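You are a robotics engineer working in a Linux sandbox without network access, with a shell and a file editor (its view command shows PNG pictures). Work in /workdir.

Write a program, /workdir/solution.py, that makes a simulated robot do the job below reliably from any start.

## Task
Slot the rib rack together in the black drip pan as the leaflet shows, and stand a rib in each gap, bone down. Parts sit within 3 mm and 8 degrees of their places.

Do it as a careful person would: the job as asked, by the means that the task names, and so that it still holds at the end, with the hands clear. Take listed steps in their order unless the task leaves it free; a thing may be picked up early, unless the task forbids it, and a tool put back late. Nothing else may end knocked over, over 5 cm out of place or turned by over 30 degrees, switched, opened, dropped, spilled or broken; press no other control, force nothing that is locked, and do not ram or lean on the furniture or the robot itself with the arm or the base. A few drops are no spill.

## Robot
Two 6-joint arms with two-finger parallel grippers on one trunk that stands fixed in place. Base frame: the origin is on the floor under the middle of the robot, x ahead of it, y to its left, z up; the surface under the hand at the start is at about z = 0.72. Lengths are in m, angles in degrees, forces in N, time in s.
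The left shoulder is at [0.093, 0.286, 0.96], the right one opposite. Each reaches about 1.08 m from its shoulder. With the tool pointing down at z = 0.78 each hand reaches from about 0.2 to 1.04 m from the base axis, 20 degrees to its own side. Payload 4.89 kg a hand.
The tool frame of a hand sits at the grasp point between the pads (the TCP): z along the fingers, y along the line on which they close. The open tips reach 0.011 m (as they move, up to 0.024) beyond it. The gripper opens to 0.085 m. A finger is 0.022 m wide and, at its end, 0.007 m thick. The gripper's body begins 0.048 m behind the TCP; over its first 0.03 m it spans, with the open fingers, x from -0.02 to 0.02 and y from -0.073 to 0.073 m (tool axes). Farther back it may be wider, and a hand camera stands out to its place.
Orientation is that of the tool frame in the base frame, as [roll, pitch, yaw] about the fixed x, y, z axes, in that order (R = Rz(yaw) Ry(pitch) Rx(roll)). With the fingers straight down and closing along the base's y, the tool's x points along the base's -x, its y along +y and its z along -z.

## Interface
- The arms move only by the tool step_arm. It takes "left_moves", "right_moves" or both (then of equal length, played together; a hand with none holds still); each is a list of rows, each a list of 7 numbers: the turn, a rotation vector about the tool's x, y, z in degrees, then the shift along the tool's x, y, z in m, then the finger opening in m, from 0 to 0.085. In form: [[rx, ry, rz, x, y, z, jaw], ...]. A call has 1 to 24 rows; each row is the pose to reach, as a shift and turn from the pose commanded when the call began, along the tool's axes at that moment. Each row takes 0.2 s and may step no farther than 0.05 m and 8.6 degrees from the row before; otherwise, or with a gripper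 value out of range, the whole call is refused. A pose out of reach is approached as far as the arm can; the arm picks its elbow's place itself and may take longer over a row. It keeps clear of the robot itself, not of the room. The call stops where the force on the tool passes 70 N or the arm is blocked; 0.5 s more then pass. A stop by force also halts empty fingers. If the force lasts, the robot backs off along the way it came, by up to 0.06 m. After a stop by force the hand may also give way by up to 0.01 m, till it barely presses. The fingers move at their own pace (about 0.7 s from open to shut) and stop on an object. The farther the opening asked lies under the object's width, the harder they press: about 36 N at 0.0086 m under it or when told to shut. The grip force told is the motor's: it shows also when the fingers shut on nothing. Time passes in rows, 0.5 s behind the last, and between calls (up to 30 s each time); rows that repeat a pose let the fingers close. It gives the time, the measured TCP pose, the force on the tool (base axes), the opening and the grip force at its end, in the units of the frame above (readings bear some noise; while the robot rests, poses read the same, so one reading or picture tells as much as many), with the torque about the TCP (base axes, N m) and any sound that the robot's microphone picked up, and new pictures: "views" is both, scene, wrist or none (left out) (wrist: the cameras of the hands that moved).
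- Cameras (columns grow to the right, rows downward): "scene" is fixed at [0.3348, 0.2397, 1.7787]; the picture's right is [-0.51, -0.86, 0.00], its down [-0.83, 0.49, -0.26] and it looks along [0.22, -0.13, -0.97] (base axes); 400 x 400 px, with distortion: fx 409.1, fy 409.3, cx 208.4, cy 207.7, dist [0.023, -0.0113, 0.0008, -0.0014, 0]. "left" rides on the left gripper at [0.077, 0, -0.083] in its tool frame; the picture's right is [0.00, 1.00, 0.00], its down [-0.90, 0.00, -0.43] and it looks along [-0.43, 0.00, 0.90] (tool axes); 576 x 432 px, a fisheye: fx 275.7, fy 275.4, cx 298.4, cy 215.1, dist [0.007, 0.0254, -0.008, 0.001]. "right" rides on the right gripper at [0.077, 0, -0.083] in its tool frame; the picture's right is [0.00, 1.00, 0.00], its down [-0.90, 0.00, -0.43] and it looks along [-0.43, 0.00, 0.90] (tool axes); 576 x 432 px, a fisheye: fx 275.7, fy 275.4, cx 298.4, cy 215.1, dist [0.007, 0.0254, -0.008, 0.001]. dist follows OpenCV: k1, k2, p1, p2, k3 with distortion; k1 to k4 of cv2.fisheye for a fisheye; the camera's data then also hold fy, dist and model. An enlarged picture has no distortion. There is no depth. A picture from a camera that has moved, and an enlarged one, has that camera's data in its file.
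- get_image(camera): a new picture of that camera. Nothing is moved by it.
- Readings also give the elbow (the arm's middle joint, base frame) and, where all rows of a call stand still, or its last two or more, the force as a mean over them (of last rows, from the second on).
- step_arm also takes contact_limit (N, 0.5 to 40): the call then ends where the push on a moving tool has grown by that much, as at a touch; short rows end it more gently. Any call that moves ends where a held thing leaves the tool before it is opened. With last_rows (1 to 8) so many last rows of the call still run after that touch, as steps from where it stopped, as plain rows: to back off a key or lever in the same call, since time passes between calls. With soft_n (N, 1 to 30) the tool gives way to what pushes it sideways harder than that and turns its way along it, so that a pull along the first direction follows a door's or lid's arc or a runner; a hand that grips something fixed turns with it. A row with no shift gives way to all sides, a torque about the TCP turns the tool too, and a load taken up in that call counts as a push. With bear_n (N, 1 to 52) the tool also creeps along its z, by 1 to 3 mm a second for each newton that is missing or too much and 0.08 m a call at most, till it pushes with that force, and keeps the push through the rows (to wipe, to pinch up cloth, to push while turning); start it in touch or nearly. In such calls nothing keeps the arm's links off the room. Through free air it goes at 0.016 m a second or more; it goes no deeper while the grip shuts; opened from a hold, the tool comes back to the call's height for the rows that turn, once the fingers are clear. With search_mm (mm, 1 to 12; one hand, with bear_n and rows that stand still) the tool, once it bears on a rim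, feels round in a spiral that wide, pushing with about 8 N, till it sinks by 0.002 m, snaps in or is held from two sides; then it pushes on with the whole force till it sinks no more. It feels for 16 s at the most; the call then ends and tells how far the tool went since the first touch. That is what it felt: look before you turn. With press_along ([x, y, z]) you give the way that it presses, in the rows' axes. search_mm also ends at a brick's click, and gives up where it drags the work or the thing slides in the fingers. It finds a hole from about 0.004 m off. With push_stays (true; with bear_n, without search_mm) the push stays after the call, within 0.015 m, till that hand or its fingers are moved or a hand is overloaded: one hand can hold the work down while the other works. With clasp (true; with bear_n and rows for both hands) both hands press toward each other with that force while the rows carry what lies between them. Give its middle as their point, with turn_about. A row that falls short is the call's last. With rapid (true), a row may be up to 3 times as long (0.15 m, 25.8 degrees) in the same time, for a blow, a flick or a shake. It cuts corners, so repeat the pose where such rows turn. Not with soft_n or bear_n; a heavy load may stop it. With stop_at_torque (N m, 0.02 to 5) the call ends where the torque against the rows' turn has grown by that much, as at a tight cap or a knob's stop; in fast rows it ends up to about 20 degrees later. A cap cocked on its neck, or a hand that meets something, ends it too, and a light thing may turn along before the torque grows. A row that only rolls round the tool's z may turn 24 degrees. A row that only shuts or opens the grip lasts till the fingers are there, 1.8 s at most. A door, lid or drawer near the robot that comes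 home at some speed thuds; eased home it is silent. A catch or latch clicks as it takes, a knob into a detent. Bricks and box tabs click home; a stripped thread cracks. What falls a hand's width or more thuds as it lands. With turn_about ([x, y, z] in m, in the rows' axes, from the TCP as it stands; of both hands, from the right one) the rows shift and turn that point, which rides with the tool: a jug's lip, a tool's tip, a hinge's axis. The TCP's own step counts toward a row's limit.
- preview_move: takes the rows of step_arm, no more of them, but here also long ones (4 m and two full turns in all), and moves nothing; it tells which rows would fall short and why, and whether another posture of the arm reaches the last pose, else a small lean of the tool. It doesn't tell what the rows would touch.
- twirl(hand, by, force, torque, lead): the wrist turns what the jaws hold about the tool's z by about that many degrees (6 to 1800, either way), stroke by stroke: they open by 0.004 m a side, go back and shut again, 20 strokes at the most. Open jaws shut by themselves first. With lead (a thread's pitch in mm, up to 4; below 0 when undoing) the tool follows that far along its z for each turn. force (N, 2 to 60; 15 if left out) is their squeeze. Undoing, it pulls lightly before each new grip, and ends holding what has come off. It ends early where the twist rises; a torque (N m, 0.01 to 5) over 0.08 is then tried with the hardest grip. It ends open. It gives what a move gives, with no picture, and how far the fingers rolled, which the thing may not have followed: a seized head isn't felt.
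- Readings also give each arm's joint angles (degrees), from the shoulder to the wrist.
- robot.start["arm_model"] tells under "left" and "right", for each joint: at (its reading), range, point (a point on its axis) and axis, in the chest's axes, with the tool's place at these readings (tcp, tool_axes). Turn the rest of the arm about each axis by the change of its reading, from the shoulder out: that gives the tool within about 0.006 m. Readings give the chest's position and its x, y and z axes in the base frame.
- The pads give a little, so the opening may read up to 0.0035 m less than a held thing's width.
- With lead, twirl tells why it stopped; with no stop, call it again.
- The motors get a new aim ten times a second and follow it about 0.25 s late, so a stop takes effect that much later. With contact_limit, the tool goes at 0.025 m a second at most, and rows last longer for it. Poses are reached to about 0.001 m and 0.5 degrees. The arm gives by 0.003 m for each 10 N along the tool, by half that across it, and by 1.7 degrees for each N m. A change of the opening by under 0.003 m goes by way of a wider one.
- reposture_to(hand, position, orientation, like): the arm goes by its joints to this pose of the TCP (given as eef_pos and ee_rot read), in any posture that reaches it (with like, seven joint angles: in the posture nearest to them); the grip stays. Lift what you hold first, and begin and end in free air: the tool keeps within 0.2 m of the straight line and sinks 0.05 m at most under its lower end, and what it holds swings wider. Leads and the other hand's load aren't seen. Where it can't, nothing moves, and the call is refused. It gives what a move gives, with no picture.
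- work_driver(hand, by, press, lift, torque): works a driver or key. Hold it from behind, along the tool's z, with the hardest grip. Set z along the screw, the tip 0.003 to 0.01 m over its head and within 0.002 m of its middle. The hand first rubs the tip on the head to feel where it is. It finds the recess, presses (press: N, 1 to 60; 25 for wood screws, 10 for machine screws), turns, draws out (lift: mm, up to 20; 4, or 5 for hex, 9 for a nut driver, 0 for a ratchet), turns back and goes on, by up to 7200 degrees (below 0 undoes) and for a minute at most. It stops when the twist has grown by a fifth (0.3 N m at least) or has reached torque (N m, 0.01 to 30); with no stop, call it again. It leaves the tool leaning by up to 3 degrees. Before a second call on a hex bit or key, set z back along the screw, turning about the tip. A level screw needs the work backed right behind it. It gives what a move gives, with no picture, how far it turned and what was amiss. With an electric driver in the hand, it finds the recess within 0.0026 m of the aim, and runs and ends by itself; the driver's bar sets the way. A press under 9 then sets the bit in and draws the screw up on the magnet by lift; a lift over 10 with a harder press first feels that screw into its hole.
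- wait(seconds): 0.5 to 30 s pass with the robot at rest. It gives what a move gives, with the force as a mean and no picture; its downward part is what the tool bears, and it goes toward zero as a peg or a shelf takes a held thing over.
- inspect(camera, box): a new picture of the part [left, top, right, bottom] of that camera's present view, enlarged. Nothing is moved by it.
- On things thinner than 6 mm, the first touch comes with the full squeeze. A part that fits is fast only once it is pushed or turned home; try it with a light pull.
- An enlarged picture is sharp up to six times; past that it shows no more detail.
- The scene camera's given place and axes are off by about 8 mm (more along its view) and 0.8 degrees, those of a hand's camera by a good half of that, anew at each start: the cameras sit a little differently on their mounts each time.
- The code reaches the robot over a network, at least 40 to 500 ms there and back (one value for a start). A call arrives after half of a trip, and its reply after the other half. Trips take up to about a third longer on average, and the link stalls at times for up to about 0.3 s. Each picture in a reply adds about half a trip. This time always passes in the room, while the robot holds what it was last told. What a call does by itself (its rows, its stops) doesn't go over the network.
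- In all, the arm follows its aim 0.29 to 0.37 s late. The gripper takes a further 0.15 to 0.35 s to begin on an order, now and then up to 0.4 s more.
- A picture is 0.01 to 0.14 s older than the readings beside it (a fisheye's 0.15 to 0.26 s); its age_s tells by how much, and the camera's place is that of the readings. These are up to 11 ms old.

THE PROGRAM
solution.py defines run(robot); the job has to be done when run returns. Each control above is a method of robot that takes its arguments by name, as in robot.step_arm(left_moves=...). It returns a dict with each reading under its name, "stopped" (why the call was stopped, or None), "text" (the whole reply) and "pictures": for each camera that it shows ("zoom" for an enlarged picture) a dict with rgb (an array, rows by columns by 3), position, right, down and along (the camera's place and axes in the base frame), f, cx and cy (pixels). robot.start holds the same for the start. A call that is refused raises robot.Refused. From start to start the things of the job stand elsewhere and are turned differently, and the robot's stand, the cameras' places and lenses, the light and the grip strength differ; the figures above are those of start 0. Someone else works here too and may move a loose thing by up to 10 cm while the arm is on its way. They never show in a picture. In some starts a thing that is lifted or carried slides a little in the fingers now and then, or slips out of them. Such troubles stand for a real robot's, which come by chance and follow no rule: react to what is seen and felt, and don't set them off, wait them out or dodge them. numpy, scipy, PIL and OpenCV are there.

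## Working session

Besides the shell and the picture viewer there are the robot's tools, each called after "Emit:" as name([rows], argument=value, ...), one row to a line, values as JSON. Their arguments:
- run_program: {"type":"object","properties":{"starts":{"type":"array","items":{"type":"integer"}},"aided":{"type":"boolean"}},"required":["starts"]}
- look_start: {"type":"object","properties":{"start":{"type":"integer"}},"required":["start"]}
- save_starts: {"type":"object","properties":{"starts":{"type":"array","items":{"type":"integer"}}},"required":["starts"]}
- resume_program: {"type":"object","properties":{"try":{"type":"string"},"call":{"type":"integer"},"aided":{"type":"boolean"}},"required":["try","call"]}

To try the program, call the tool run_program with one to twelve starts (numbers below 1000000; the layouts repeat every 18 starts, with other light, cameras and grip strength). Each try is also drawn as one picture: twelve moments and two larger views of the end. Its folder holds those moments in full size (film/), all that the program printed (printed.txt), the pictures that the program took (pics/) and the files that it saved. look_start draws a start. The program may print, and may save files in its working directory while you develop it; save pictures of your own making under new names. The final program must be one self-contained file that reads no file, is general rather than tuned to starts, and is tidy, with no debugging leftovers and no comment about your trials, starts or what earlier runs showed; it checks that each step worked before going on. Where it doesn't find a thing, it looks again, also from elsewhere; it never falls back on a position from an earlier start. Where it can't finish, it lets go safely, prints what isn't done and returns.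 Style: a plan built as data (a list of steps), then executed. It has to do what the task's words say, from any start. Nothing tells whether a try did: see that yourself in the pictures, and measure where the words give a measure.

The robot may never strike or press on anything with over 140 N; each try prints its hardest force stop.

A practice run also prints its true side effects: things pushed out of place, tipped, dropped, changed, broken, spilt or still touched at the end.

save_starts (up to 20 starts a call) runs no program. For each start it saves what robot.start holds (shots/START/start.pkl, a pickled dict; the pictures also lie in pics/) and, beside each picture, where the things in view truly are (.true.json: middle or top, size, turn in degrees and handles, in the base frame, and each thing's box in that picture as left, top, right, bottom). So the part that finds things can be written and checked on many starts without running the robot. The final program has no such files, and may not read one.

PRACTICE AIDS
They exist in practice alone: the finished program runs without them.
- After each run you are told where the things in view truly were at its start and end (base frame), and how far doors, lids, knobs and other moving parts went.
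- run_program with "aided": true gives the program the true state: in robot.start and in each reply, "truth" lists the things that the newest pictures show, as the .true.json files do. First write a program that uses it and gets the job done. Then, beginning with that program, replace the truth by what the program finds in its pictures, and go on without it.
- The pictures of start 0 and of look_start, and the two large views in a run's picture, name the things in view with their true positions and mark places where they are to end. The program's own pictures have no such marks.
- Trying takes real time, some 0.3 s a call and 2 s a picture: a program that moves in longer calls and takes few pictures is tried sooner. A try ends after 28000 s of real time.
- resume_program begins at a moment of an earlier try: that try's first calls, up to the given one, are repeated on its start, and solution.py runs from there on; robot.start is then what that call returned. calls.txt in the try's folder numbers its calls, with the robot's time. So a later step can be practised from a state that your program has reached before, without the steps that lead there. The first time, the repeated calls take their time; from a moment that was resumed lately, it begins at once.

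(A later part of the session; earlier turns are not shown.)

```bash
cd /workdir; ls; ls src dev runs; wc -l src/*.py dev/*.py
```

```text
dev
pics
runs
shots
solution.py
src
start0
tab.py
dev:
a1.py
a2.py
base.py
build.py
ds.py
e1.py
e2.py
e3.py
e4.py
e5.py
ev.py
fake.py
lg.py
mont.py
off.py
prog.py
reach.py
shrub.py
spy.py
stub.py
t.py
t2.py

runs:
002_start1
003_start0
004_start0
005_start9
006_start9
007_start12
008_start0
009_start0
010_start1
010_start12
010_start2
010_start3
010_start4
010_start9
011_start18
011_start19
011_start20
011_start23
011_start24
011_start25
011_start26
011_start28
011_start29
011_start31
011_start32
011_start33
013_start38
014_start36
014_start41
014_start43
014_start45
014_start48
014_start50
014_start53

src:
00_head.py
10_geometry.py
20_camera.py
30_arm.py
40_calibration.py
41_fitting.py
42_pan.py
50_moves.py
60_job.py
70_plan.py
    49 src/00_head.py
    84 src/10_geometry.py
    94 src/20_camera.py
   123 src/30_arm.py
    46 src/40_calibration.py
   129 src/41_fitting.py
    23 src/42_pan.py
   150 src/50_moves.py
   208 src/60_job.py
    27 src/70_plan.py
   143 dev/a1.py
   150 dev/a2.py
    54 dev/base.py
     7 dev/build.py
    53 dev/ds.py
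    19 dev/e1.py
    43 dev/e2.py
    26 dev/e3.py
    17 dev/e4.py
    22 dev/e5.py
     6 dev/ev.py
    20 dev/fake.py
    22 dev/lg.py
    12 dev/mont.py
    25 dev/off.py
   951 dev/prog.py
    40 dev/reach.py
    28 dev/shrub.py
    36 dev/spy.py
    23 dev/stub.py
    26 dev/t.py
    12 dev/t2.py
  2668 total
```

```bash
cd /workdir; cat src/00_head.py src/10_geometry.py src/20_camera.py src/30_arm.py
```

```text
"""Slots the rib rack together in the drip pan and stands a rib in each gap.

The job is the list PLAN at the end of this file. Everything is found with the two hand cameras,
which are first calibrated against the still scene. A pose is a 4 x 4 matrix in the base frame;
a thing's own frame sits at its middle, with x along its length and z up.
"""
from dataclasses import dataclass
from functools import cached_property
from itertools import combinations, product

import cv2
import numpy as np
from scipy.optimize import least_squares
from scipy.spatial.transform import Rotation

TABLE = 0.72
UP = np.array([0.0, 0.0, 1.0])

# Length, thickness and height of the things.
SIZE = {
    "pan": (0.19, 0.31, 0.024),
    "stand": (0.29, 0.174, 0.021),
    "rail": (0.27, 0.003, 0.036),
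    "divider": (0.12, 0.003, 0.064),
    "rib": (0.144, 0.038, 0.052),
}
# Height of a part's foot over the table where it belongs, and the way down from its first touch.
SEAT_FOOT = {"rail": 0.004, "divider": 0.010, "rib": 0.040}
ENTRY = {"rail": 0.018, "divider": 0.030, "rib": 0.034}
GROOVES = (-0.07, -0.035, 0.0, 0.035, 0.07)
GROOVE_FOOT = 0.008


class Trouble(Exception):
    """A step cannot be finished."""


@dataclass(eq=False)
class Thing:
    kind: str
    pose: np.ndarray

    @property
    def size(self):
        return np.array(SIZE[self.kind])

    @property
    def place(self):
        return self.pose[:3, 3]
# ---------------------------------------------------------------- geometry

def shift(x=0.0, y=0.0, z=0.0):
    pose = np.eye(4)
    pose[:3, 3] = x, y, z
    return pose


def turn(axis, degrees):
    i, j = {"x": (1, 2), "y": (2, 0), "z": (0, 1)}[axis]
    c, s = np.cos(np.radians(degrees)), np.sin(np.radians(degrees))
    pose = np.eye(4)
    pose[i, i], pose[i, j], pose[j, i], pose[j, j] = c, -s, s, c
    return pose


def twist(vector):
    """The pose made of a shift (m) and a rotation vector (radians)."""
    pose = shift(*vector[:3])
    pose[:3, :3] = Rotation.from_rotvec(vector[3:]).as_matrix()
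    return pose


def untwist(pose):
    return np.r_[pose[:3, 3], Rotation.from_matrix(pose[:3, :3]).as_rotvec()]


def inverse(pose):
    return np.linalg.inv(pose)


def carry(pose, points):
    return np.asarray(points, float) @ pose[:3, :3].T + pose[:3, 3]


def unit(vectors):
    return vectors / np.maximum(np.linalg.norm(vectors, axis=-1, keepdims=True), 1e-12)


def raised(pose, height):
    return shift(z=height) @ pose


def heading(pose):
    """The yaw of a thing or a tool, read from its y axis."""
    return np.degrees(np.arctan2(-pose[0, 1], pose[1, 1]))


def apart(a, b):
    """Distance and angle between two poses."""
    change = untwist(inverse(a) @ b)
    return np.linalg.norm(change[:3]), np.degrees(np.linalg.norm(change[3:]))


def downward(yaw=0.0, pitch=0.0, roll=0.0):
    """A tool that points down; pitch leans its tips toward +x, roll toward +y."""
    return turn("z", yaw) @ turn("x", roll) @ turn("y", 180 - pitch)


def between(a, b, share):
    """A pose on the way from a to b; the yaw never passes through the robot's own direction."""
    yaw_a, yaw_b = heading(a), heading(b)
    lean_a, lean_b = (turn("z", -yaw_a) @ a)[:3, :3], (turn("z", -yaw_b) @ b)[:3, :3]
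    change = Rotation.from_matrix(lean_a.T @ lean_b).as_rotvec()
    pose = shift(*(a[:3, 3] + share * (b[:3, 3] - a[:3, 3])))
    pose[:3, :3] = (turn("z", yaw_a + share * (yaw_b - yaw_a))[:3, :3] @ lean_a
                    @ Rotation.from_rotvec(share * change).as_matrix())
    return pose


def nearest_on(path, pose):
    """The pose on a path that lies nearest to this one."""
    stops = [between(a, b, share) for a, b in zip(path, path[1:]) for share in np.linspace(0, 1, 13)]
    return min(stops, key=lambda stop: np.linalg.norm(stop[:3, 3] - pose[:3, 3]))


def box_distance(points, thing):
    """Signed distance of points from a thing's bounding box."""
    beyond = np.abs(carry(inverse(thing.pose), points)) - thing.size / 2
    return np.linalg.norm(np.maximum(beyond, 0), axis=-1) + np.minimum(beyond.max(axis=-1), 0)


def lattice(*ranges):
    return np.array(list(product(*ranges)), float)
# ---------------------------------------------------------------- pictures

def pixel_values(image, pixels):
    flat = np.clip(pixels, -9, 9999).astype(np.float32).reshape(-1, 2)
    padded = np.resize(flat, (len(flat) // 1024 + 1, 1024, 2))
    values = cv2.remap(image, padded, None, cv2.INTER_LINEAR).reshape(-1, *image.shape[2:])
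    return values[:len(flat)].reshape(pixels.shape[:-1] + image.shape[2:])


def ramp(values, low, high):
    return np.clip((values - low) / (high - low), 0, 1)


class View:
    """A hand camera's picture, placed with that hand's present calibration."""

    def __init__(self, hand, picture, tool, opening):
        self.hand, self.tool, self.opening = hand, tool, opening
        self.rgb = np.asarray(picture["rgb"], np.uint8)
        self.focal = np.array([picture["f"], picture.get("fy", picture["f"])])
        self.centre = np.array([picture["cx"], picture["cy"]])
        self.fisheye = picture["dist"] if picture.get("model") == "fisheye" else None
        given = shift(*picture["position"])
        given[:3, :3] = Rotation.from_matrix(
            np.column_stack([picture["right"], picture["down"], picture["along"]])).as_matrix()
        self.given = given

    @property
    def pose(self):
        return self.given @ self.hand.mount

    @property
    def eye(self):
        return self.pose[:3, 3]

    def spread(self, angle):
        k, square = self.fisheye, angle * angle
        return angle * (1 + square * (k[0] + square * (k[1] + square * (k[2] + square * k[3]))))

    def project(self, points):
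        local = carry(inverse(self.pose), points)
        side, depth = local[..., :2], local[..., 2:]
        if self.fisheye is None:
            return self.centre + self.focal * side / np.maximum(depth, 1e-6)
        radius = np.maximum(np.linalg.norm(side, axis=-1, keepdims=True), 1e-9)
        angle = np.minimum(np.arctan2(radius, depth), 1.6)
        return self.centre + self.focal * side / radius * self.spread(angle)

    @cached_property
    def open_area(self):
        """1 where the picture shows the room, 0 on the gripper and outside the lens's circle."""
        mask = np.zeros(self.rgb.shape[:2], np.uint8)
        if self.fisheye is None:
            mask[:] = 1
        else:
            cv2.circle(mask, tuple(int(c) for c in self.centre), int(1.1 * self.focal[0]), 1, -1)
        for piece in gripper_pieces(self.opening):
            corners = cv2.convexHull(self.project(carry(self.tool, piece)).astype(np.float32))
            cv2.fillConvexPoly(mask, np.clip(corners, -4000, 4000).astype(np.int32), 0)
        mask[:1], mask[-1:], mask[:, :1], mask[:, -1:] = 0, 0, 0, 0
        return cv2.erode(mask, np.ones((7, 7), np.uint8)).astype(np.float32)

    @cached_property
    def colour(self):
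        return cv2.GaussianBlur(self.rgb.astype(np.float32), (0, 0), 0.7)

    @cached_property
    def lightness(self):
        """Brightness, with 1 for the usual brightness of the room."""
        grey = self.colour.max(axis=2)
        return grey / np.percentile(grey[self.open_area > 0], 65)

    @cached_property
    def redness(self):
        red, green, blue = np.moveaxis(self.colour, 2, 0)
        return (red - np.maximum(green, blue)) / (red + 12)

    @cached_property
    def yellowness(self):
        red, green, blue = np.moveaxis(self.colour, 2, 0)
        return (np.minimum(red, green) - blue) / (green + 12)

    def sample(self, image, points):
        """The values of an image of this view at places in the room."""
        return pixel_values(image, self.project(points))

    def bearings(self, pixels):
        """Unit rays of a fisheye's pixels, in the camera's own axes."""
        side = (pixels - self.centre) / self.focal
        radius = np.maximum(np.linalg.norm(side, axis=-1, keepdims=True), 1e-9)
        angle = radius.copy()
        for _ in range(12):
            angle += radius - self.spread(angle)
        return np.concatenate([side / radius * np.sin(angle), np.cos(angle)], axis=-1)
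# ---------------------------------------------------------------- arms

FINGER_TIP = 0.024
CAMERA = np.array([0.077, 0.0, -0.083])


def tip_reach(opening):
    """How far the finger tips stand out beyond the TCP at this opening."""
    return FINGER_TIP - 0.057 * (1 - np.sqrt(1 - ((opening / 2 - 0.005) / 0.057) ** 2))


def hand_points(opening):
    """Points on the surface of the fingers, knuckles, body and camera, in the tool frame."""
    tip, half = tip_reach(opening), opening / 2
    across = (-0.011, -0.0055, 0.0, 0.0055, 0.011)
    one_side = np.vstack([
        lattice(across, half + np.array([0.001, 0.0035, 0.0065]), [tip]),
        lattice(across, half + np.array([0.0065, 0.013]), tip - np.array([0.0065, 0.015, 0.025])),
        lattice((-0.014, 0.0, 0.014), half + np.array([0.012, 0.019, 0.026, 0.032]), [tip - 0.047]),
        lattice((-0.02, 0.0, 0.02), (0.02, 0.04, 0.06, min(0.073, 0.062 + half / 3)), (-0.05, -0.075)),
    ])
    camera = CAMERA + lattice((-0.02, 0.0, 0.02), (-0.018, 0.0, 0.018), (-0.02, 0.02))
    return np.vstack([one_side, one_side * [1, -1, 1], camera])


def gripper_pieces(opening):
    """Convex pieces that together cover what a hand's camera sees of its gripper."""
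    tip, half = tip_reach(opening), opening / 2
    finger = lattice((-0.012, 0.012), half + np.array([-0.001, 0.008]), (tip + 0.001, tip - 0.04))
    back = lattice((-0.012, 0.012), half + np.array([0.0, 0.014]), (tip - 0.007, tip - 0.04))
    knuckle = lattice((-0.018, 0.018), half + np.array([-0.002, 0.032]), (tip - 0.042, tip - 0.055))
    links = lattice((-0.02, 0.02), (0.008, 0.07), (-0.07, -0.09))
    side = [np.vstack([finger, back]), np.vstack([back[1::2], knuckle]), np.vstack([knuckle, links])]
    return side + [piece * [1, -1, 1] for piece in side] + [lattice((0, 0.036), (-0.04, 0, 0.04), (-0.069, -0.09))]


class Hand:
    """One arm with its gripper and camera. `aim` is the pose that it was last told."""

    STRETCH = 0.803

    def __init__(self, robot, side):
        self.robot, self.side = robot, side
        self.outward = 1 if side == "left" else -1
        model = robot.start["arm_model"][side]
        self.base = np.array(model["point"][0]) + robot.start["chest position"]
        self.reply = robot.start
        self.aim, self.readings = self.measured, 1
        self.jaw = min(self.width, 0.085)
        self.mount = np.eye(4)
        self.load = None

    @property
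    def measured(self):
        pose = shift(*self.reply[self.side + "_eef_pos"])
        pose[:3, :3] = Rotation.from_euler("xyz", self.reply[self.side + "_ee_rot"], degrees=True).as_matrix()
        return pose

    @property
    def width(self):
        return self.reply[self.side + "_width"]

    @property
    def force(self):
        return np.array(self.reply[self.side + "_force"])

    def limb(self, tool):
        """Elbow, first wrist joint and sideways axis of the arm, and how far it is stretched."""
        wrist = tool[:3, 3] - 0.242 * tool[:3, 2]
        x, y, _ = wrist - self.base
        angle = np.arctan2(y, x) + self.outward * np.arcsin(min(1.0, 0.134 / np.hypot(x, y)))
        side = np.array([-np.sin(angle), np.cos(angle), 0.0])
        joint = wrist - 0.1 * unit(np.cross(tool[:3, 2], side)) + 0.134 * self.outward * side
        stretch = np.linalg.norm(joint - self.base)
        line = (joint - self.base) / stretch
        along = (0.425 ** 2 - 0.392 ** 2 + stretch ** 2) / (2 * stretch)
        rise = np.sqrt(max(0.425 ** 2 - along ** 2, 0.0))
        elbow = self.base + along * line + rise * unit(UP - line[2] * line)
        return elbow, joint, self.outward * side, stretch

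    def reaches(self, tool):
        return self.limb(tool)[3] < self.STRETCH

    def play(self, poses, **options):
        """Runs through poses, one a row. Returns why the arm stopped, or None."""
        for first in range(0, len(poses), 24):
            part, back = poses[first:first + 24], inverse(self.aim)
            changes = [untwist(back @ pose) for pose in part]
            rows = [[*map(float, np.degrees(c[3:])), *map(float, c[:3]), float(self.jaw)] for c in changes]
            self.reply = self.robot.step_arm(**{self.side + "_moves": rows}, **options)
            stopped = self.reply["stopped"]
            if stopped:
                on_line = "row's line" in stopped
                self.aim = nearest_on([self.aim] + part, self.measured) if on_line else self.measured
                self.readings = 1 if on_line else 0
                return stopped
            # The aim is not told after a stop, so it is averaged from the readings that follow.
            self.readings = min(self.readings + 1, 8)
            error = untwist(inverse(part[-1]) @ self.measured)
            loaded = np.linalg.norm(self.force) > 4.5
            self.aim = part[-1] @ twist(error * (0 if loaded else 1 / self.readings))
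        return None

    def move(self, *goals, step=0.04, settle=0, **options):
        """Moves through the goals in straight lines, then rests for `settle` rows."""
        poses, last = [], self.aim
        for goal in goals:
            distance, angle = apart(last, goal)
            angle = max(angle, abs(heading(goal) - heading(last)))
            count = int(np.ceil(max(distance / step, angle / 6.5, 1)))
            poses += [between(last, goal, k / count) for k in range(1, count + 1)]
            last = goal
        return self.play(poses + [last] * settle, **options)

    def set_jaw(self, opening):
        self.jaw = opening
        return self.play([self.aim])

    def view(self, reply, name):
        return View(self, reply["pictures"][name], self.measured, self.width)

    def look(self):
        return self.view(self.robot.get_image(camera=self.side), self.side)
```

```bash
cd /workdir; cat src/40_calibration.py src/41_fitting.py src/42_pan.py
```

```text
# ---------------------------------------------------------------- calibration

CALIBRATION_LEANS = ((0, 0, 0), (-80, 0, 0), (-35, 30, 0), (0, 0, 24), (70, 0, 0), (10, 10, -22))


def landmarks(view):
    """Rays and descriptors of the marks that a picture shows."""
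    grey = cv2.createCLAHE(2.0, (6, 6)).apply(cv2.cvtColor(view.rgb, cv2.COLOR_RGB2GRAY))
    finder = cv2.SIFT_create(1500, 3, 0.02, 10, 1.4, True)
    points, descriptors = finder.detectAndCompute(grey, view.open_area.astype(np.uint8))
    return view.bearings(np.array([point.pt for point in points]).reshape(-1, 2)), descriptors


def ray_misses(a, b, rays_a, rays_b):
    """By what angle the rays of two cameras miss each other."""
    one, other = rays_a @ a[:3, :3].T, rays_b @ b[:3, :3].T
    base = unit(b[:3, 3] - a[:3, 3])
    normal_one, normal_other = np.cross(base, one), np.cross(base, other)
    scale = np.sqrt((normal_one ** 2).sum(1) + (normal_other ** 2).sum(1) + 1e-4)
    return (normal_one * other).sum(1) / scale


def calibrate(views):
    """Sets each camera's mount so that the rays to the same marks meet. Returns whether that held."""
    hands = list({view.hand.side: view.hand for view in views}.values())
    marks = [landmarks(view) for view in views]
    pairs = []
    for i, j in combinations(range(len(views)), 2):
        if min(len(marks[i][0]), len(marks[j][0])) < 2:
            continue
        matches = cv2.BFMatcher().knnMatch(marks[i][1], marks[j][1], k=2)
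        index = np.array([(m.queryIdx, m.trainIdx) for m, n in matches if m.distance < 0.75 * n.distance], int)
        rays = [marks[k][0][index.reshape(-1, 2)[:, n]] for n, k in enumerate((i, j))]
        likely = np.abs(ray_misses(views[i].pose, views[j].pose, *rays)) < 0.05
        pairs.append((views[i], views[j], rays[0][likely], rays[1][likely]))

    def misses(mounts):
        for hand, mount in zip(hands, mounts.reshape(-1, 6)):
            hand.mount = twist(mount)
        return np.concatenate([ray_misses(a.pose, b.pose, *rays) for a, b, *rays in pairs])

    mounts = np.zeros(6 * len(hands))
    for scale in (0.01, 0.003, 0.001):
        mounts = least_squares(lambda m: np.r_[misses(m), 0.05 * m], mounts, loss="cauchy", f_scale=scale,
                               x_scale=0.005, max_nfev=25).x
    return (np.abs(misses(mounts)) < 0.002).sum() > 400
# ---------------------------------------------------------------- finding shapes in pictures

CELL = 0.004


def plan_view(views, feature, height, centre, half):
    """A feature of the pictures laid out on a level plane: its grid, mean value and whether it was seen."""
    xs, ys = (c + np.arange(-h, h + CELL / 2, CELL) for c, h in zip(centre[:2], half))
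    grid = np.stack([*np.meshgrid(xs, ys, indexing="ij"), np.full((len(xs), len(ys)), height)], axis=-1)
    total, weight = np.zeros(grid.shape[:2]), np.zeros(grid.shape[:2])
    for view in views:
        steepness = np.maximum(unit(view.eye - grid)[..., 2], 0)
        share = view.sample(view.open_area, grid) * steepness ** 4
        total += share * view.sample(feature(view).astype(np.float32), grid)
        weight += share
    return grid, (total / np.maximum(weight, 1e-6)).astype(np.float32), weight > 0.02


def match_rectangle(grid, values, seen, size, yaws, band, margin=0.016):
    """How well a rectangle, high inside its rim and low around it, fits at each cell, and at which yaw."""
    radius = int(np.hypot(*size[:2]) / 2 / CELL + margin / CELL) + 1
    cells = CELL * lattice(range(-radius, radius + 1), range(-radius, radius + 1), [0])
    signed = ((values - 0.5) * seen).astype(np.float32)
    scores = []
    for yaw in yaws:
        beyond = (np.abs(carry(turn("z", -yaw), cells))[:, :2] - np.array(size[:2]) / 2).max(axis=1)
        inner, outer = (beyond < 0) & (beyond > -band), (beyond > 0.002) & (beyond < margin)
        kernel = (inner / inner.sum() - outer / outer.sum()).reshape(2 * radius + 1, -1)
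        scores.append(cv2.filter2D(signed, -1, kernel.astype(np.float32), borderType=cv2.BORDER_CONSTANT))
    return np.max(scores, axis=0), np.asarray(yaws)[np.argmax(scores, axis=0)]


def along_lines(starts, ends, spacing):
    """Points on straight lines, and the direction of the line at each."""
    points, directions = [np.zeros((0, 3))], [np.zeros((0, 3))]
    lengths = np.linalg.norm(np.subtract(ends, starts), axis=-1)
    marks = np.r_[0, np.cumsum(lengths)]
    for start, end, length, passed in zip(starts, ends, lengths, marks):
        places = np.arange((spacing / 2 - passed) % spacing, length, spacing)
        direction = unit(np.subtract(end, start))
        points.append(start + places[:, None] * direction)
        directions.append(np.tile(direction, (len(places), 1)))
    return np.vstack(points), np.vstack(directions)


def silhouette(view, pose, corners, spacing):
    """The outline of a convex body as this view shows it, running so that its outside is on the left."""
    rays = unit(corners - carry(inverse(pose), view.eye))
    along = unit(rays.mean(axis=0))
    right = unit(np.cross(along, np.eye(3)[np.argmin(np.abs(along))]))
    flat = np.column_stack([rays @ right, rays @ np.cross(along, right)]) / np.maximum(rays @ along, 0.02)[:, None]
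    ring = corners[cv2.convexHull(flat.astype(np.float32), returnPoints=False)[:, 0]]
    return along_lines(ring, np.roll(ring, -1, axis=0), spacing)


def hidden(view, points, things):
    """Which points lie behind one of the things, as seen from this view."""
    covered = np.zeros(len(points), bool)
    for thing in things:
        back = inverse(thing.pose)
        eye = carry(back, view.eye)
        ray = carry(back, points) - eye
        ray[np.abs(ray) < 1e-9] = 1e-9
        near, far = np.sort([(sign * (thing.size / 2 + 0.002) - eye) / ray for sign in (-1, 1)], axis=0)
        covered |= (near.max(axis=1) < np.minimum(far.min(axis=1), 1)) & (far.min(axis=1) > 0)
    return covered


def fit_outline(thing, views, lines, response, freedom, reaches, covers=()):
    """Moves a thing's model onto the edges in the pictures.

    lines(view, pose) gives points and directions in the thing's frame; response(view, pixels, scale)
    rates each step of the pixel rows that cross them; freedom gives how far each of the three shifts
    and turns may be in doubt (0 holds it fast). Returns the pose, the share of the points in view that
    lie on an edge, and their number.
    """
    pose, free = thing.pose, np.flatnonzero(freedom)
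    doubt = np.asarray(freedom, float)[free]
    for reach in reaches:
        slopes, offsets, weights = [], [], []
        for view in views:
            points, directions = lines(view, pose)
            world = carry(pose, points)
            pixels = view.project(world)
            tangent = unit(view.project(carry(pose, points + 1e-4 * directions)) - pixels)
            normal = tangent[:, ::-1] * [1, -1]
            slope = np.stack([((view.project(carry(pose @ twist(1e-4 * np.eye(6)[k]), points)) - pixels)
                               * normal).sum(axis=1) / 1e-4 for k in free], axis=1)
            scale = view.focal[0] / np.linalg.norm(world - view.eye, axis=1)
            limit = np.maximum(reach * scale, 2.0)
            steps = np.arange(-np.ceil(limit.max(initial=2)) - 8, np.ceil(limit.max(initial=2)) + 8.1, 0.5)
            rows = pixels[:, None] + steps[:, None] * normal[:, None]
            rating = response(view, rows, scale) * (np.abs(steps) <= limit[:, None])
            rating *= (1 - 0.4 * (steps / limit[:, None]) ** 2) * pixel_values(view.open_area, rows)
            best = np.clip(rating.argmax(axis=1), 1, len(steps) - 2)
            before, peak, after = (rating[np.arange(len(best)), best + k] for k in (-1, 0, 1))
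            offset = steps[best] + 0.25 * np.clip((after - before) / np.maximum(2 * peak - before - after, 1e-6), -1, 1)
            shown = (pixel_values(view.open_area, pixels) > 0.5) & ~hidden(view, world, covers)
            slopes.append(slope[shown] / scale[shown, None])
            offsets.append(offset[shown] / scale[shown])
            weights.append(np.clip(peak, 0, 1)[shown] * np.minimum(scale[shown] / 1500, 1) ** 2)
        slope, offset, weight = np.vstack(slopes), np.concatenate(offsets), np.concatenate(weights)
        if len(offset) < 8:
            return thing.pose, 0.0, 0
        moved, change = untwist(inverse(thing.pose) @ pose)[free], np.zeros(len(free))
        for width in reach * np.array([1, 0.6, 0.35, 0.25, 0.25]):
            trust = weight / (1 + ((offset - slope @ change) / width) ** 2) ** 2 / 0.002 ** 2
            change = np.linalg.solve(slope.T @ (slope * trust[:, None]) + np.diag(doubt ** -2.0),
                                     slope.T @ (offset * trust) - moved / doubt ** 2)
        pose = pose @ twist(np.eye(6)[free].T @ change)
    agree = (np.abs(offset - slope @ change) < 0.6 * reach) & (weight > 0.25 * np.percentile(weight, 75)) & (weight > 0)
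    return pose, agree.mean(), int(agree.sum())


def step_across(values, gap=2):
    """The rise of the values across each step of their rows."""
    padded = np.pad(values, [(0, 0), (gap, gap)] + [(0, 0)] * (values.ndim - 2), mode="edge")
    return padded[:, 2 * gap:] - padded[:, :-2 * gap]


def rounded_ring(length, width, radius, height):
    """The corners of a level rectangle with round corners."""
    angles = np.radians(np.linspace(0, 90, 5))
    quarter = np.column_stack([length / 2 - radius * (1 - np.cos(angles)), width / 2 - radius * (1 - np.sin(angles)),
                               np.full(5, height)])
    return np.vstack([quarter * [a, b, 1] for a in (1, -1) for b in (1, -1)])


LEVEL = (0.05, 0.05, 0, 0, 0, 0.3)
# ---------------------------------------------------------------- the pan and the stand

PAN_BODY = np.vstack([rounded_ring(0.19, 0.31, 0.015, 0.010), rounded_ring(0.18, 0.30, 0.012, -0.012)])


def darkness(view):
    return 1 - ramp(view.lightness, 0.38, 0.6)


def refine_pan(pan, views, covers=(), reaches=(0.004, 0.002, 0.0012)):
    def response(view, rows, scale):
        light = pixel_values(view.lightness, rows)
        return step_across(np.minimum(light, 1.0)) / 0.25 * (1 - ramp(np.roll(light, 6, axis=1), 0.4, 0.6))

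    return fit_outline(pan, views, lambda view, pose: silhouette(view, pose, PAN_BODY, 0.004), response,
                       LEVEL, reaches, covers)


def find_pan(views):
    grid, values, seen = plan_view(views, darkness, TABLE + 0.018, (0.72, -0.05), (0.32, 0.55))
    score, yaw = match_rectangle(grid, values, seen, SIZE["pan"], np.arange(-45, 46, 3), 0.022)
    best = np.unravel_index(score.argmax(), score.shape)
    return Thing("pan", shift(*grid[best][:2], TABLE + SIZE["pan"][2] / 2) @ turn("z", yaw[best])), score[best]
```

```bash
cd /workdir; cat src/50_moves.py src/60_job.py src/70_plan.py
```

```text
# ---------------------------------------------------------------- getting about

CARRY_FOOT = TABLE + 0.115
PARKED = {"left": shift(0.36, 0.38, 1.05) @ downward(), "right": shift(0.42, -0.55, 1.05) @ downward()}
SHRUB_CORNER = np.array([-0.23, 0.452])

# The ways in which a part may be gripped: lean along and across it, place along it, depth, opening.
GRIPS = {
    "rail": dict(pitch=(0, 12, -12, 24), roll=(0,), offset=(0, 0.015, -0.015, 0.03, -0.03), depth=(0.018, 0.014),
                 opening=(0.016,)),
    "divider": dict(pitch=(0, 15, 30, 38, 45), roll=(0,), offset=(0, -0.012, -0.024), depth=(0.028, 0.022),
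                    opening=(0.016,)),
    "rib": dict(pitch=(0, 15, -15, 28, -28), roll=(0, 8, -8, 16, -16, 25, -25), offset=(0, 0.02, -0.02),
                depth=(0.016,), opening=(0.06, 0.052, 0.046)),
}


@dataclass
class Grip:
    hand: Hand
    local: np.ndarray
    held: np.ndarray
    opening: float
    reverse: bool


def grip_pose(size, pitch, roll, offset, depth):
    """The tool in a thing's frame, with its lowest finger corner `depth` under the thing's top."""
    lean = downward(0, pitch, roll)
    reach = tip_reach(size[1])
    drop = reach * np.cos(np.radians(pitch)) + 0.011 * abs(np.sin(np.radians(pitch)))
    return shift(offset - 0.012 * lean[0, 2], -0.012 * lean[1, 2], size[2] / 2 - depth + drop) @ lean


def lift_to_carry(thing_pose, kind):
    """How far a thing has to rise to pass over everything on the table."""
    return max(CARRY_FOOT - (thing_pose[2, 3] - SIZE[kind][2] / 2), 0.05)


class Mover:
    """Moves the hands about the table, clear of the shrub, the things and each other."""

    def __init__(self, robot):
        self.hands = {side: Hand(robot, side) for side in ("right", "left")}
        self.shrub = None

    def room(self, hand, tool):
        """Free space between an arm and the shrub at the table's left end."""
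        if self.shrub is None:
            return 1.0
        elbow, joint, side, _ = hand.limb(tool)
        share = np.linspace(0, 1, 15)[:, None]
        points = np.vstack([elbow + share * (joint - elbow) - 0.007 * side, joint + 0.02 * side, tool[:3, 3]])
        radius = np.r_[0.062 - 0.016 * share[:, 0] ** 2, 0.043, 0.075]
        short = self.shrub - points[:, :2]
        return (np.linalg.norm(np.maximum(short, 0), axis=1) + np.minimum(short.max(axis=1), 0) - radius).min()

    def allows(self, hand, tool):
        return hand.reaches(tool) and self.room(hand, tool) > 0

    def within_reach(self, hand, tool):
        """The nearest pose with the same orientation that the arm can take with room to spare."""
        home = unit((hand.base - tool[:3, 3]) * [1, 1, 0])
        for distance in np.arange(0, 0.4, 0.02):
            for way in (home, [0, -1, 0], [-1, 0, 0]):
                moved = shift(*(distance * np.array(way))) @ tool
                if hand.limb(moved)[3] < hand.STRETCH - 0.01 and self.room(hand, moved) > 0.02:
                    return moved
        return PARKED[hand.side]

    def route(self, hand, goal):
        """Poses that lead to the goal by the shortest of a few ways that keeps off the shrub."""
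        start, escape = hand.aim, []
        if self.room(hand, start) < -0.004:
            start = self.within_reach(hand, start)
            escape = [start]
        wanted = min(self.room(hand, start), self.room(hand, goal), 0.025) - 0.002
        asides = [shift(0, -0.1), shift(-0.08, -0.16), shift(-0.12, 0)]
        ways = [[]] + [[aside @ end] for aside in asides for end in (goal, start)]
        ways += [[one @ start, other @ goal] for one, other in product(asides, asides)]

        def shortfall(vias):
            path = [start, *vias, goal]
            poses = [between(a, b, share) for a, b in zip(path, path[1:]) for share in np.linspace(0.08, 1, 12)]
            return max(max(wanted - self.room(hand, pose), hand.limb(pose)[3] - hand.STRETCH - 0.008, 0)
                       for pose in poses)

        best = next((vias for vias in ways if shortfall(vias) == 0), None)
        return [*escape, *(min(ways, key=shortfall) if best is None else best), goal]

    def travel(self, hand, goal, settle=2):
        """Parks the other hand, then goes to a pose in the free air over the table."""
        for other in self.hands.values():
            if other is not hand:
                self.park(other)
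        return hand.move(*self.route(hand, goal), settle=settle)

    def park(self, hand):
        if apart(hand.aim, PARKED[hand.side])[0] > 0.02:
            hand.move(*self.route(hand, PARKED[hand.side]))

    def view_from(self, hand, point, distance=0.3, yaw=0, pitch=0, roll=0):
        """A picture of a point, taken from that distance or from as near as the arm can."""
        tool = downward(yaw, pitch, roll)
        tool[:3, 3] = point - tool[:3, :3] @ (distance * unit(np.array([-0.25, 0, 0.97])) + CAMERA)
        tool[2, 3] = max(tool[2, 3], TABLE + 0.16)
        hand.jaw = 0.085
        self.travel(hand, self.within_reach(hand, tool))
        return hand.look()

    def choose_grip(self, thing, seat, others, around_seat):
        """The plainest grip with which an arm can both take the thing and set it on its seat."""
        ways = GRIPS[thing.kind]
        options = []
        for pitch, roll, offset, depth, opening in product(*ways.values()):
            cost = ((pitch / 25) ** 2 + abs(roll) / 7 + abs(offset) / 0.015 + (ways["depth"][0] - depth) / 0.006
                    + (ways["opening"][0] - opening) / 0.012 + 0.1 * (pitch < 0))
            options.append((cost, pitch, roll, offset, depth, opening))
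        best, best_cost = None, np.inf
        rises = lift_to_carry(thing.pose, thing.kind), lift_to_carry(seat, thing.kind)
        for cost, pitch, roll, offset, depth, opening in sorted(options):
            if cost >= best_cost:
                break
            local = grip_pose(thing.size, pitch, roll, offset, depth)
            held = grip_pose(thing.size, pitch, 0, offset, depth)
            for hand, half_turn, reverse in product(self.hands.values(), (0, 180), (False, True)):
                take = thing.pose @ turn("z", half_turn) @ local
                put = seat @ turn("z", half_turn + 180 * reverse) @ held
                if max(abs(heading(take)), abs(heading(put))) > 125:
                    continue
                poses = [take, put, raised(take, rises[0]), raised(put, rises[1])]
                if not all(hand.reaches(pose) for pose in poses):
                    continue
                room = min(self.room(hand, pose) for pose in poses)
                if room < 0:
                    continue
                gap = min(clearance(take, opening, others), clearance(put, thing.size[1] + 0.002, around_seat) + 0.002)
                total = (cost + max(0.02 - room, 0) / 0.015 + max(0.004 - gap, 0) / 0.001 + 3 * (gap < 0)
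                         + (abs(heading(take)) + abs(heading(put))) / 400
                         + 0.3 * (apart(hand.aim, PARKED[hand.side])[0] < 0.02))
                if total < best_cost:
                    flip = turn("z", half_turn)
                    best, best_cost = Grip(hand, flip @ local, flip @ held, opening, reverse), total
        return best


def clearance(tool, opening, things):
    points = carry(tool, hand_points(opening))
    near = [thing for thing in things if np.linalg.norm(thing.place - tool[:3, 3]) < 0.35]
    return min([box_distance(points, thing).min() for thing in near] + [points[:, 2].min() - TABLE])
# ---------------------------------------------------------------- the work

class Dropped(Exception):
    """The part has left the fingers on the way."""


class Job(Mover):
    def __init__(self, robot):
        super().__init__(robot)
        self.pan = self.stand = None
        self.stock, self.ribs, self.fitted = [], [], {}

    def seat(self, step):
        height = SEAT_FOOT[step.part] + (SIZE[step.part][2] - SIZE["pan"][2]) / 2
        return self.pan.pose @ shift(step.across, step.along, height) @ turn("z", 90 * (step.part == "rail"))

    def obstacles(self, but=None):
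        rack = [Thing(step.part, self.seat(step)) for step in self.fitted if step.part != "rib"]
        return [thing for thing in [self.pan, self.stand, *self.stock, *self.ribs, *rack] if thing is not but]

    def nearer_hand(self, point):
        tool = shift(point[0], point[1], TABLE + 0.2) @ downward()
        return min(self.hands.values(), key=lambda hand: apart(self.within_reach(hand, tool), tool)[0]
                   + 0.03 * (apart(hand.aim, PARKED[hand.side])[0] < 0.02))

    # Looking round

    def survey(self, step):
        robot = self.hands["right"].robot
        views = [hand.view(robot.start, side) for side, hand in self.hands.items()]
        self.pan = find_pan(views)
        self.shrub = self.pan.place[:2] + SHRUB_CORNER
        views = []
        for side, spot in (("right", (-0.02, -0.16, 0)), ("left", (-0.03, 0.04, 0))):
            hand = self.hands[side]
            for yaw, pitch, roll in CALIBRATION_LEANS:
                views.append(self.view_from(hand, self.pan.place + spot, 0.33, yaw * hand.outward, pitch, roll))
        calibrate(views)
        refine_pan(self.pan, views)
        self.ribs = find_ribs(views, self.pan)
        views.append(self.view_from(self.hands["left"], self.pan.place + (0, 0.2, 0), 0.27))
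        self.stand = find_stand(views, self.pan)
        self.stock = find_plates(views, self.stand)

    def check_pan(self, hand):
        refine_pan(self.pan, [hand.look()])

    # Taking and setting down

    def take(self, thing, seat, refine):
        """Grips the thing and lifts it. Returns the hand, or None if it has to be tried anew."""
        others = self.obstacles(but=thing)
        grip = self.choose_grip(thing, seat, others, others)
        if grip is None:
            return None
        hand, planned = grip.hand, thing.pose
        over = raised(thing.pose @ grip.local, lift_to_carry(thing.pose, thing.kind) - 0.02)
        hand.jaw = max(grip.opening, 0.05)
        views = []
        if thing.kind != "rib":
            self.travel(hand, self.within_reach(hand, shift(y=-0.09) @ over))
            views.append(hand.look())
        self.travel(hand, over)
        views.append(hand.look())
        if not refine(thing, views) or apart(planned, thing.pose)[0] > 0.012:
            return None
        hand.jaw = grip.opening
        hand.move(raised(thing.pose @ grip.local, 0.04), settle=2)
        planned = thing.pose
        if not refine(thing, views + [hand.look()]) or apart(planned, thing.pose)[0] > 0.003:
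            hand.move(over)
            return None
        tool = thing.pose @ grip.local
        hand.move(raised(tool, 0.032))
        if hand.move(tool, step=0.005, contact_limit=6):
            hand.move(over)
            return None
        hand.set_jaw(max(thing.size[1] - 0.012, 0))
        if not self.holds(hand, thing):
            hand.set_jaw(grip.opening)
            hand.move(over)
            return None
        # The pads centre the thing and square it to themselves; along them it stays where it was.
        hand.load, hand.held = thing, squared(inverse(thing.pose) @ hand.measured, grip.held)
        hand.held = turn("z", 180 * grip.reverse) @ hand.held
        hand.look()
        hand.move(raised(hand.aim, 0.02), step=0.01)
        self.carry(hand, raised(tool, lift_to_carry(thing.pose, thing.kind)))
        return hand

    def holds(self, hand, thing):
        return abs(hand.width - thing.size[1]) < (0.006 if thing.kind == "rib" else 0.0018)

    def carry(self, hand, goal, settle=0):
        self.travel(hand, goal, settle)
        if not self.holds(hand, hand.load):
            hand.load = None
            raise Dropped

    def lower(self, hand, step):
        """Brings the held part over its seat and lowers it. Returns how far over the seat it stands."""
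        for height in (lift_to_carry(self.seat(step), step.part), ENTRY[step.part] + 0.014):
            self.carry(hand, raised(self.seat(step) @ hand.held, height), settle=2)
            self.check_pan(hand)
        goal = self.seat(step) @ hand.held
        hand.move(raised(goal, ENTRY[step.part] + 0.01))
        rest = hand.force
        for _ in range(4):
            stopped = hand.move(raised(goal, -0.001), step=0.003, contact_limit=6)
            push = (hand.force - rest) * [1, 1, 0]
            short = hand.measured[2, 3] - goal[2, 3]
            if not stopped or short < 0.002 or np.linalg.norm(push) < 1.5:
                break
            nudge = shift(*(0.0008 * unit(push)))
            goal = nudge @ goal
            hand.move(raised(nudge @ hand.aim, 0.001))
        return short

    def let_go(self, hand):
        thing, hand.load = hand.load, None
        hand.set_jaw(hand.width + 0.004 if thing.kind == "rib" else 0.012)
        hand.move(raised(hand.aim, 0.036), step=0.012)

    def feel_height(self, hand, step):
        """Presses lightly on a plate. Returns how far its top stands over where it belongs."""
        seat, size = self.seat(step), SIZE[step.part]
        choices = [seat @ turn("z", half) @ grip_pose(size, pitch, 0, 0.014 * (step.part == "rail"), 0)
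                   for pitch in (0, 15, 30) for half in (0, 180)]
        tool = next(pose for pose in choices if abs(heading(pose) - heading(hand.aim)) < 60 and hand.reaches(pose))
        hand.jaw = 0.0
        hand.move(raised(hand.aim, 0.012), raised(tool, 0.03), settle=2)
        touched = hand.move(raised(tool, -0.005), step=0.003, contact_limit=6)
        height = hand.measured[2, 3] - tool[2, 3]
        hand.jaw = 0.05
        hand.move(raised(tool, 0.08))
        return height if touched else None

    def slide_nearer(self, plate):
        """Pushes a divider along its groove to the stand's near end."""
        travel = carry(inverse(self.stand.pose), plate.place)[0] + 0.085
        others = self.obstacles()
        for pitch, yaw, beyond, hand in product((28, 38, 48), (90, 65, 45), (0.08, 0.09), self.hands.values()):
            lean = downward(yaw - 180, -pitch)
            tool = plate.pose @ shift(beyond, 0, -0.002) @ lean @ shift(z=-FINGER_TIP)
            end = shift(*(-(travel + beyond - 0.07) * plate.pose[:3, 0])) @ tool
            if (all(self.allows(hand, raised(pose, rise)) for pose in (tool, end) for rise in (0, 0.08))
                    and clearance(tool, 0, others) > 0.004):
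                break
        else:
            raise Trouble("no arm reaches the divider")
        hand.jaw = 0.0
        self.travel(hand, raised(tool, 0.08))
        hand.look()
        hand.move(raised(tool, 0.045))
        if not hand.move(tool, step=0.005, contact_limit=6):
            hand.move(end, step=0.005, contact_limit=6)
        pushed = max((tool[:3, 3] - hand.aim[:3, 3]) @ plate.pose[:3, 0] - (beyond - 0.07), 0)
        back = shift(*(0.006 * plate.pose[:3, 0])) @ hand.aim
        hand.move(back, raised(back, 0.08))
        plate.pose = plate.pose @ shift(-pushed)

    # The steps

    def fit_plate(self, step):
        plate = min((p for p in self.stock if p.kind == step.part),
                    key=lambda p: carry(inverse(self.stand.pose), p.place) @ (0.1, 1, 0))
        for attempt in range(5):
            others = self.obstacles(but=plate)
            if self.choose_grip(plate, self.seat(step), others, others) is None:
                self.slide_nearer(plate)
            hand = self.take(plate, self.seat(step), refine_plate)
            if hand is None:
                continue
            self.stock.remove(plate)
            self.lower(hand, step)
            self.let_go(hand)
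            self.feel_height(hand, step)
            hand.move(hand.aim, settle=1)
            hand.look()
            self.fitted[step] = plate
            return
        raise Trouble("plate")

    def stand_rib(self, step):
        for attempt in range(5):
            rib = next(r for r in self.ribs if r not in self.fitted.values())
            hand = self.take(rib, self.seat(step), refine_rib)
            if hand is None:
                continue
            self.lower(hand, step)
            self.let_go(hand)
            rib.pose = self.seat(step)
            hand.jaw = 0.085
            hand.move(raised(hand.aim, 0.05), settle=2)
            hand.look()
            self.fitted[step] = rib
            return
        raise Trouble("rib")

    def withdraw(self, step):
        for hand in self.hands.values():
            self.park(hand)


def squared(found, planned):
    """The planned hold of a thing, moved and leaned in the pads' plane to where the tool was found."""
    error = untwist(inverse(planned) @ found)
    return planned @ twist(error * [1, 0, 1, 0, 1, 0])
# ---------------------------------------------------------------- the plan

@dataclass(frozen=True)
class Step:
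    name: str
    action: str
    part: str = ""
    across: float = 0.0
    along: float = 0.0


PLAN = [
    Step("finding the pan, the plates and the ribs", "survey"),
    *[Step(f"rail {n} in its clips", "fit_plate", "rail", across=across)
      for n, across in enumerate((0.035, -0.035), 1)],
    *[Step(f"divider {n} across the rails", "fit_plate", "divider", along=along)
      for n, along in enumerate((0.11, 0.055, 0.0, -0.055, -0.11), 1)],
    *[Step(f"a rib in gap {n}", "stand_rib", "rib", along=along)
      for n, along in enumerate((0.0825, 0.0275, -0.0275, -0.0825), 1)],
    Step("hands clear", "withdraw"),
]


def run(robot):
    job = Job(robot)
    for step in PLAN:
        getattr(job, step.action)(step)
```

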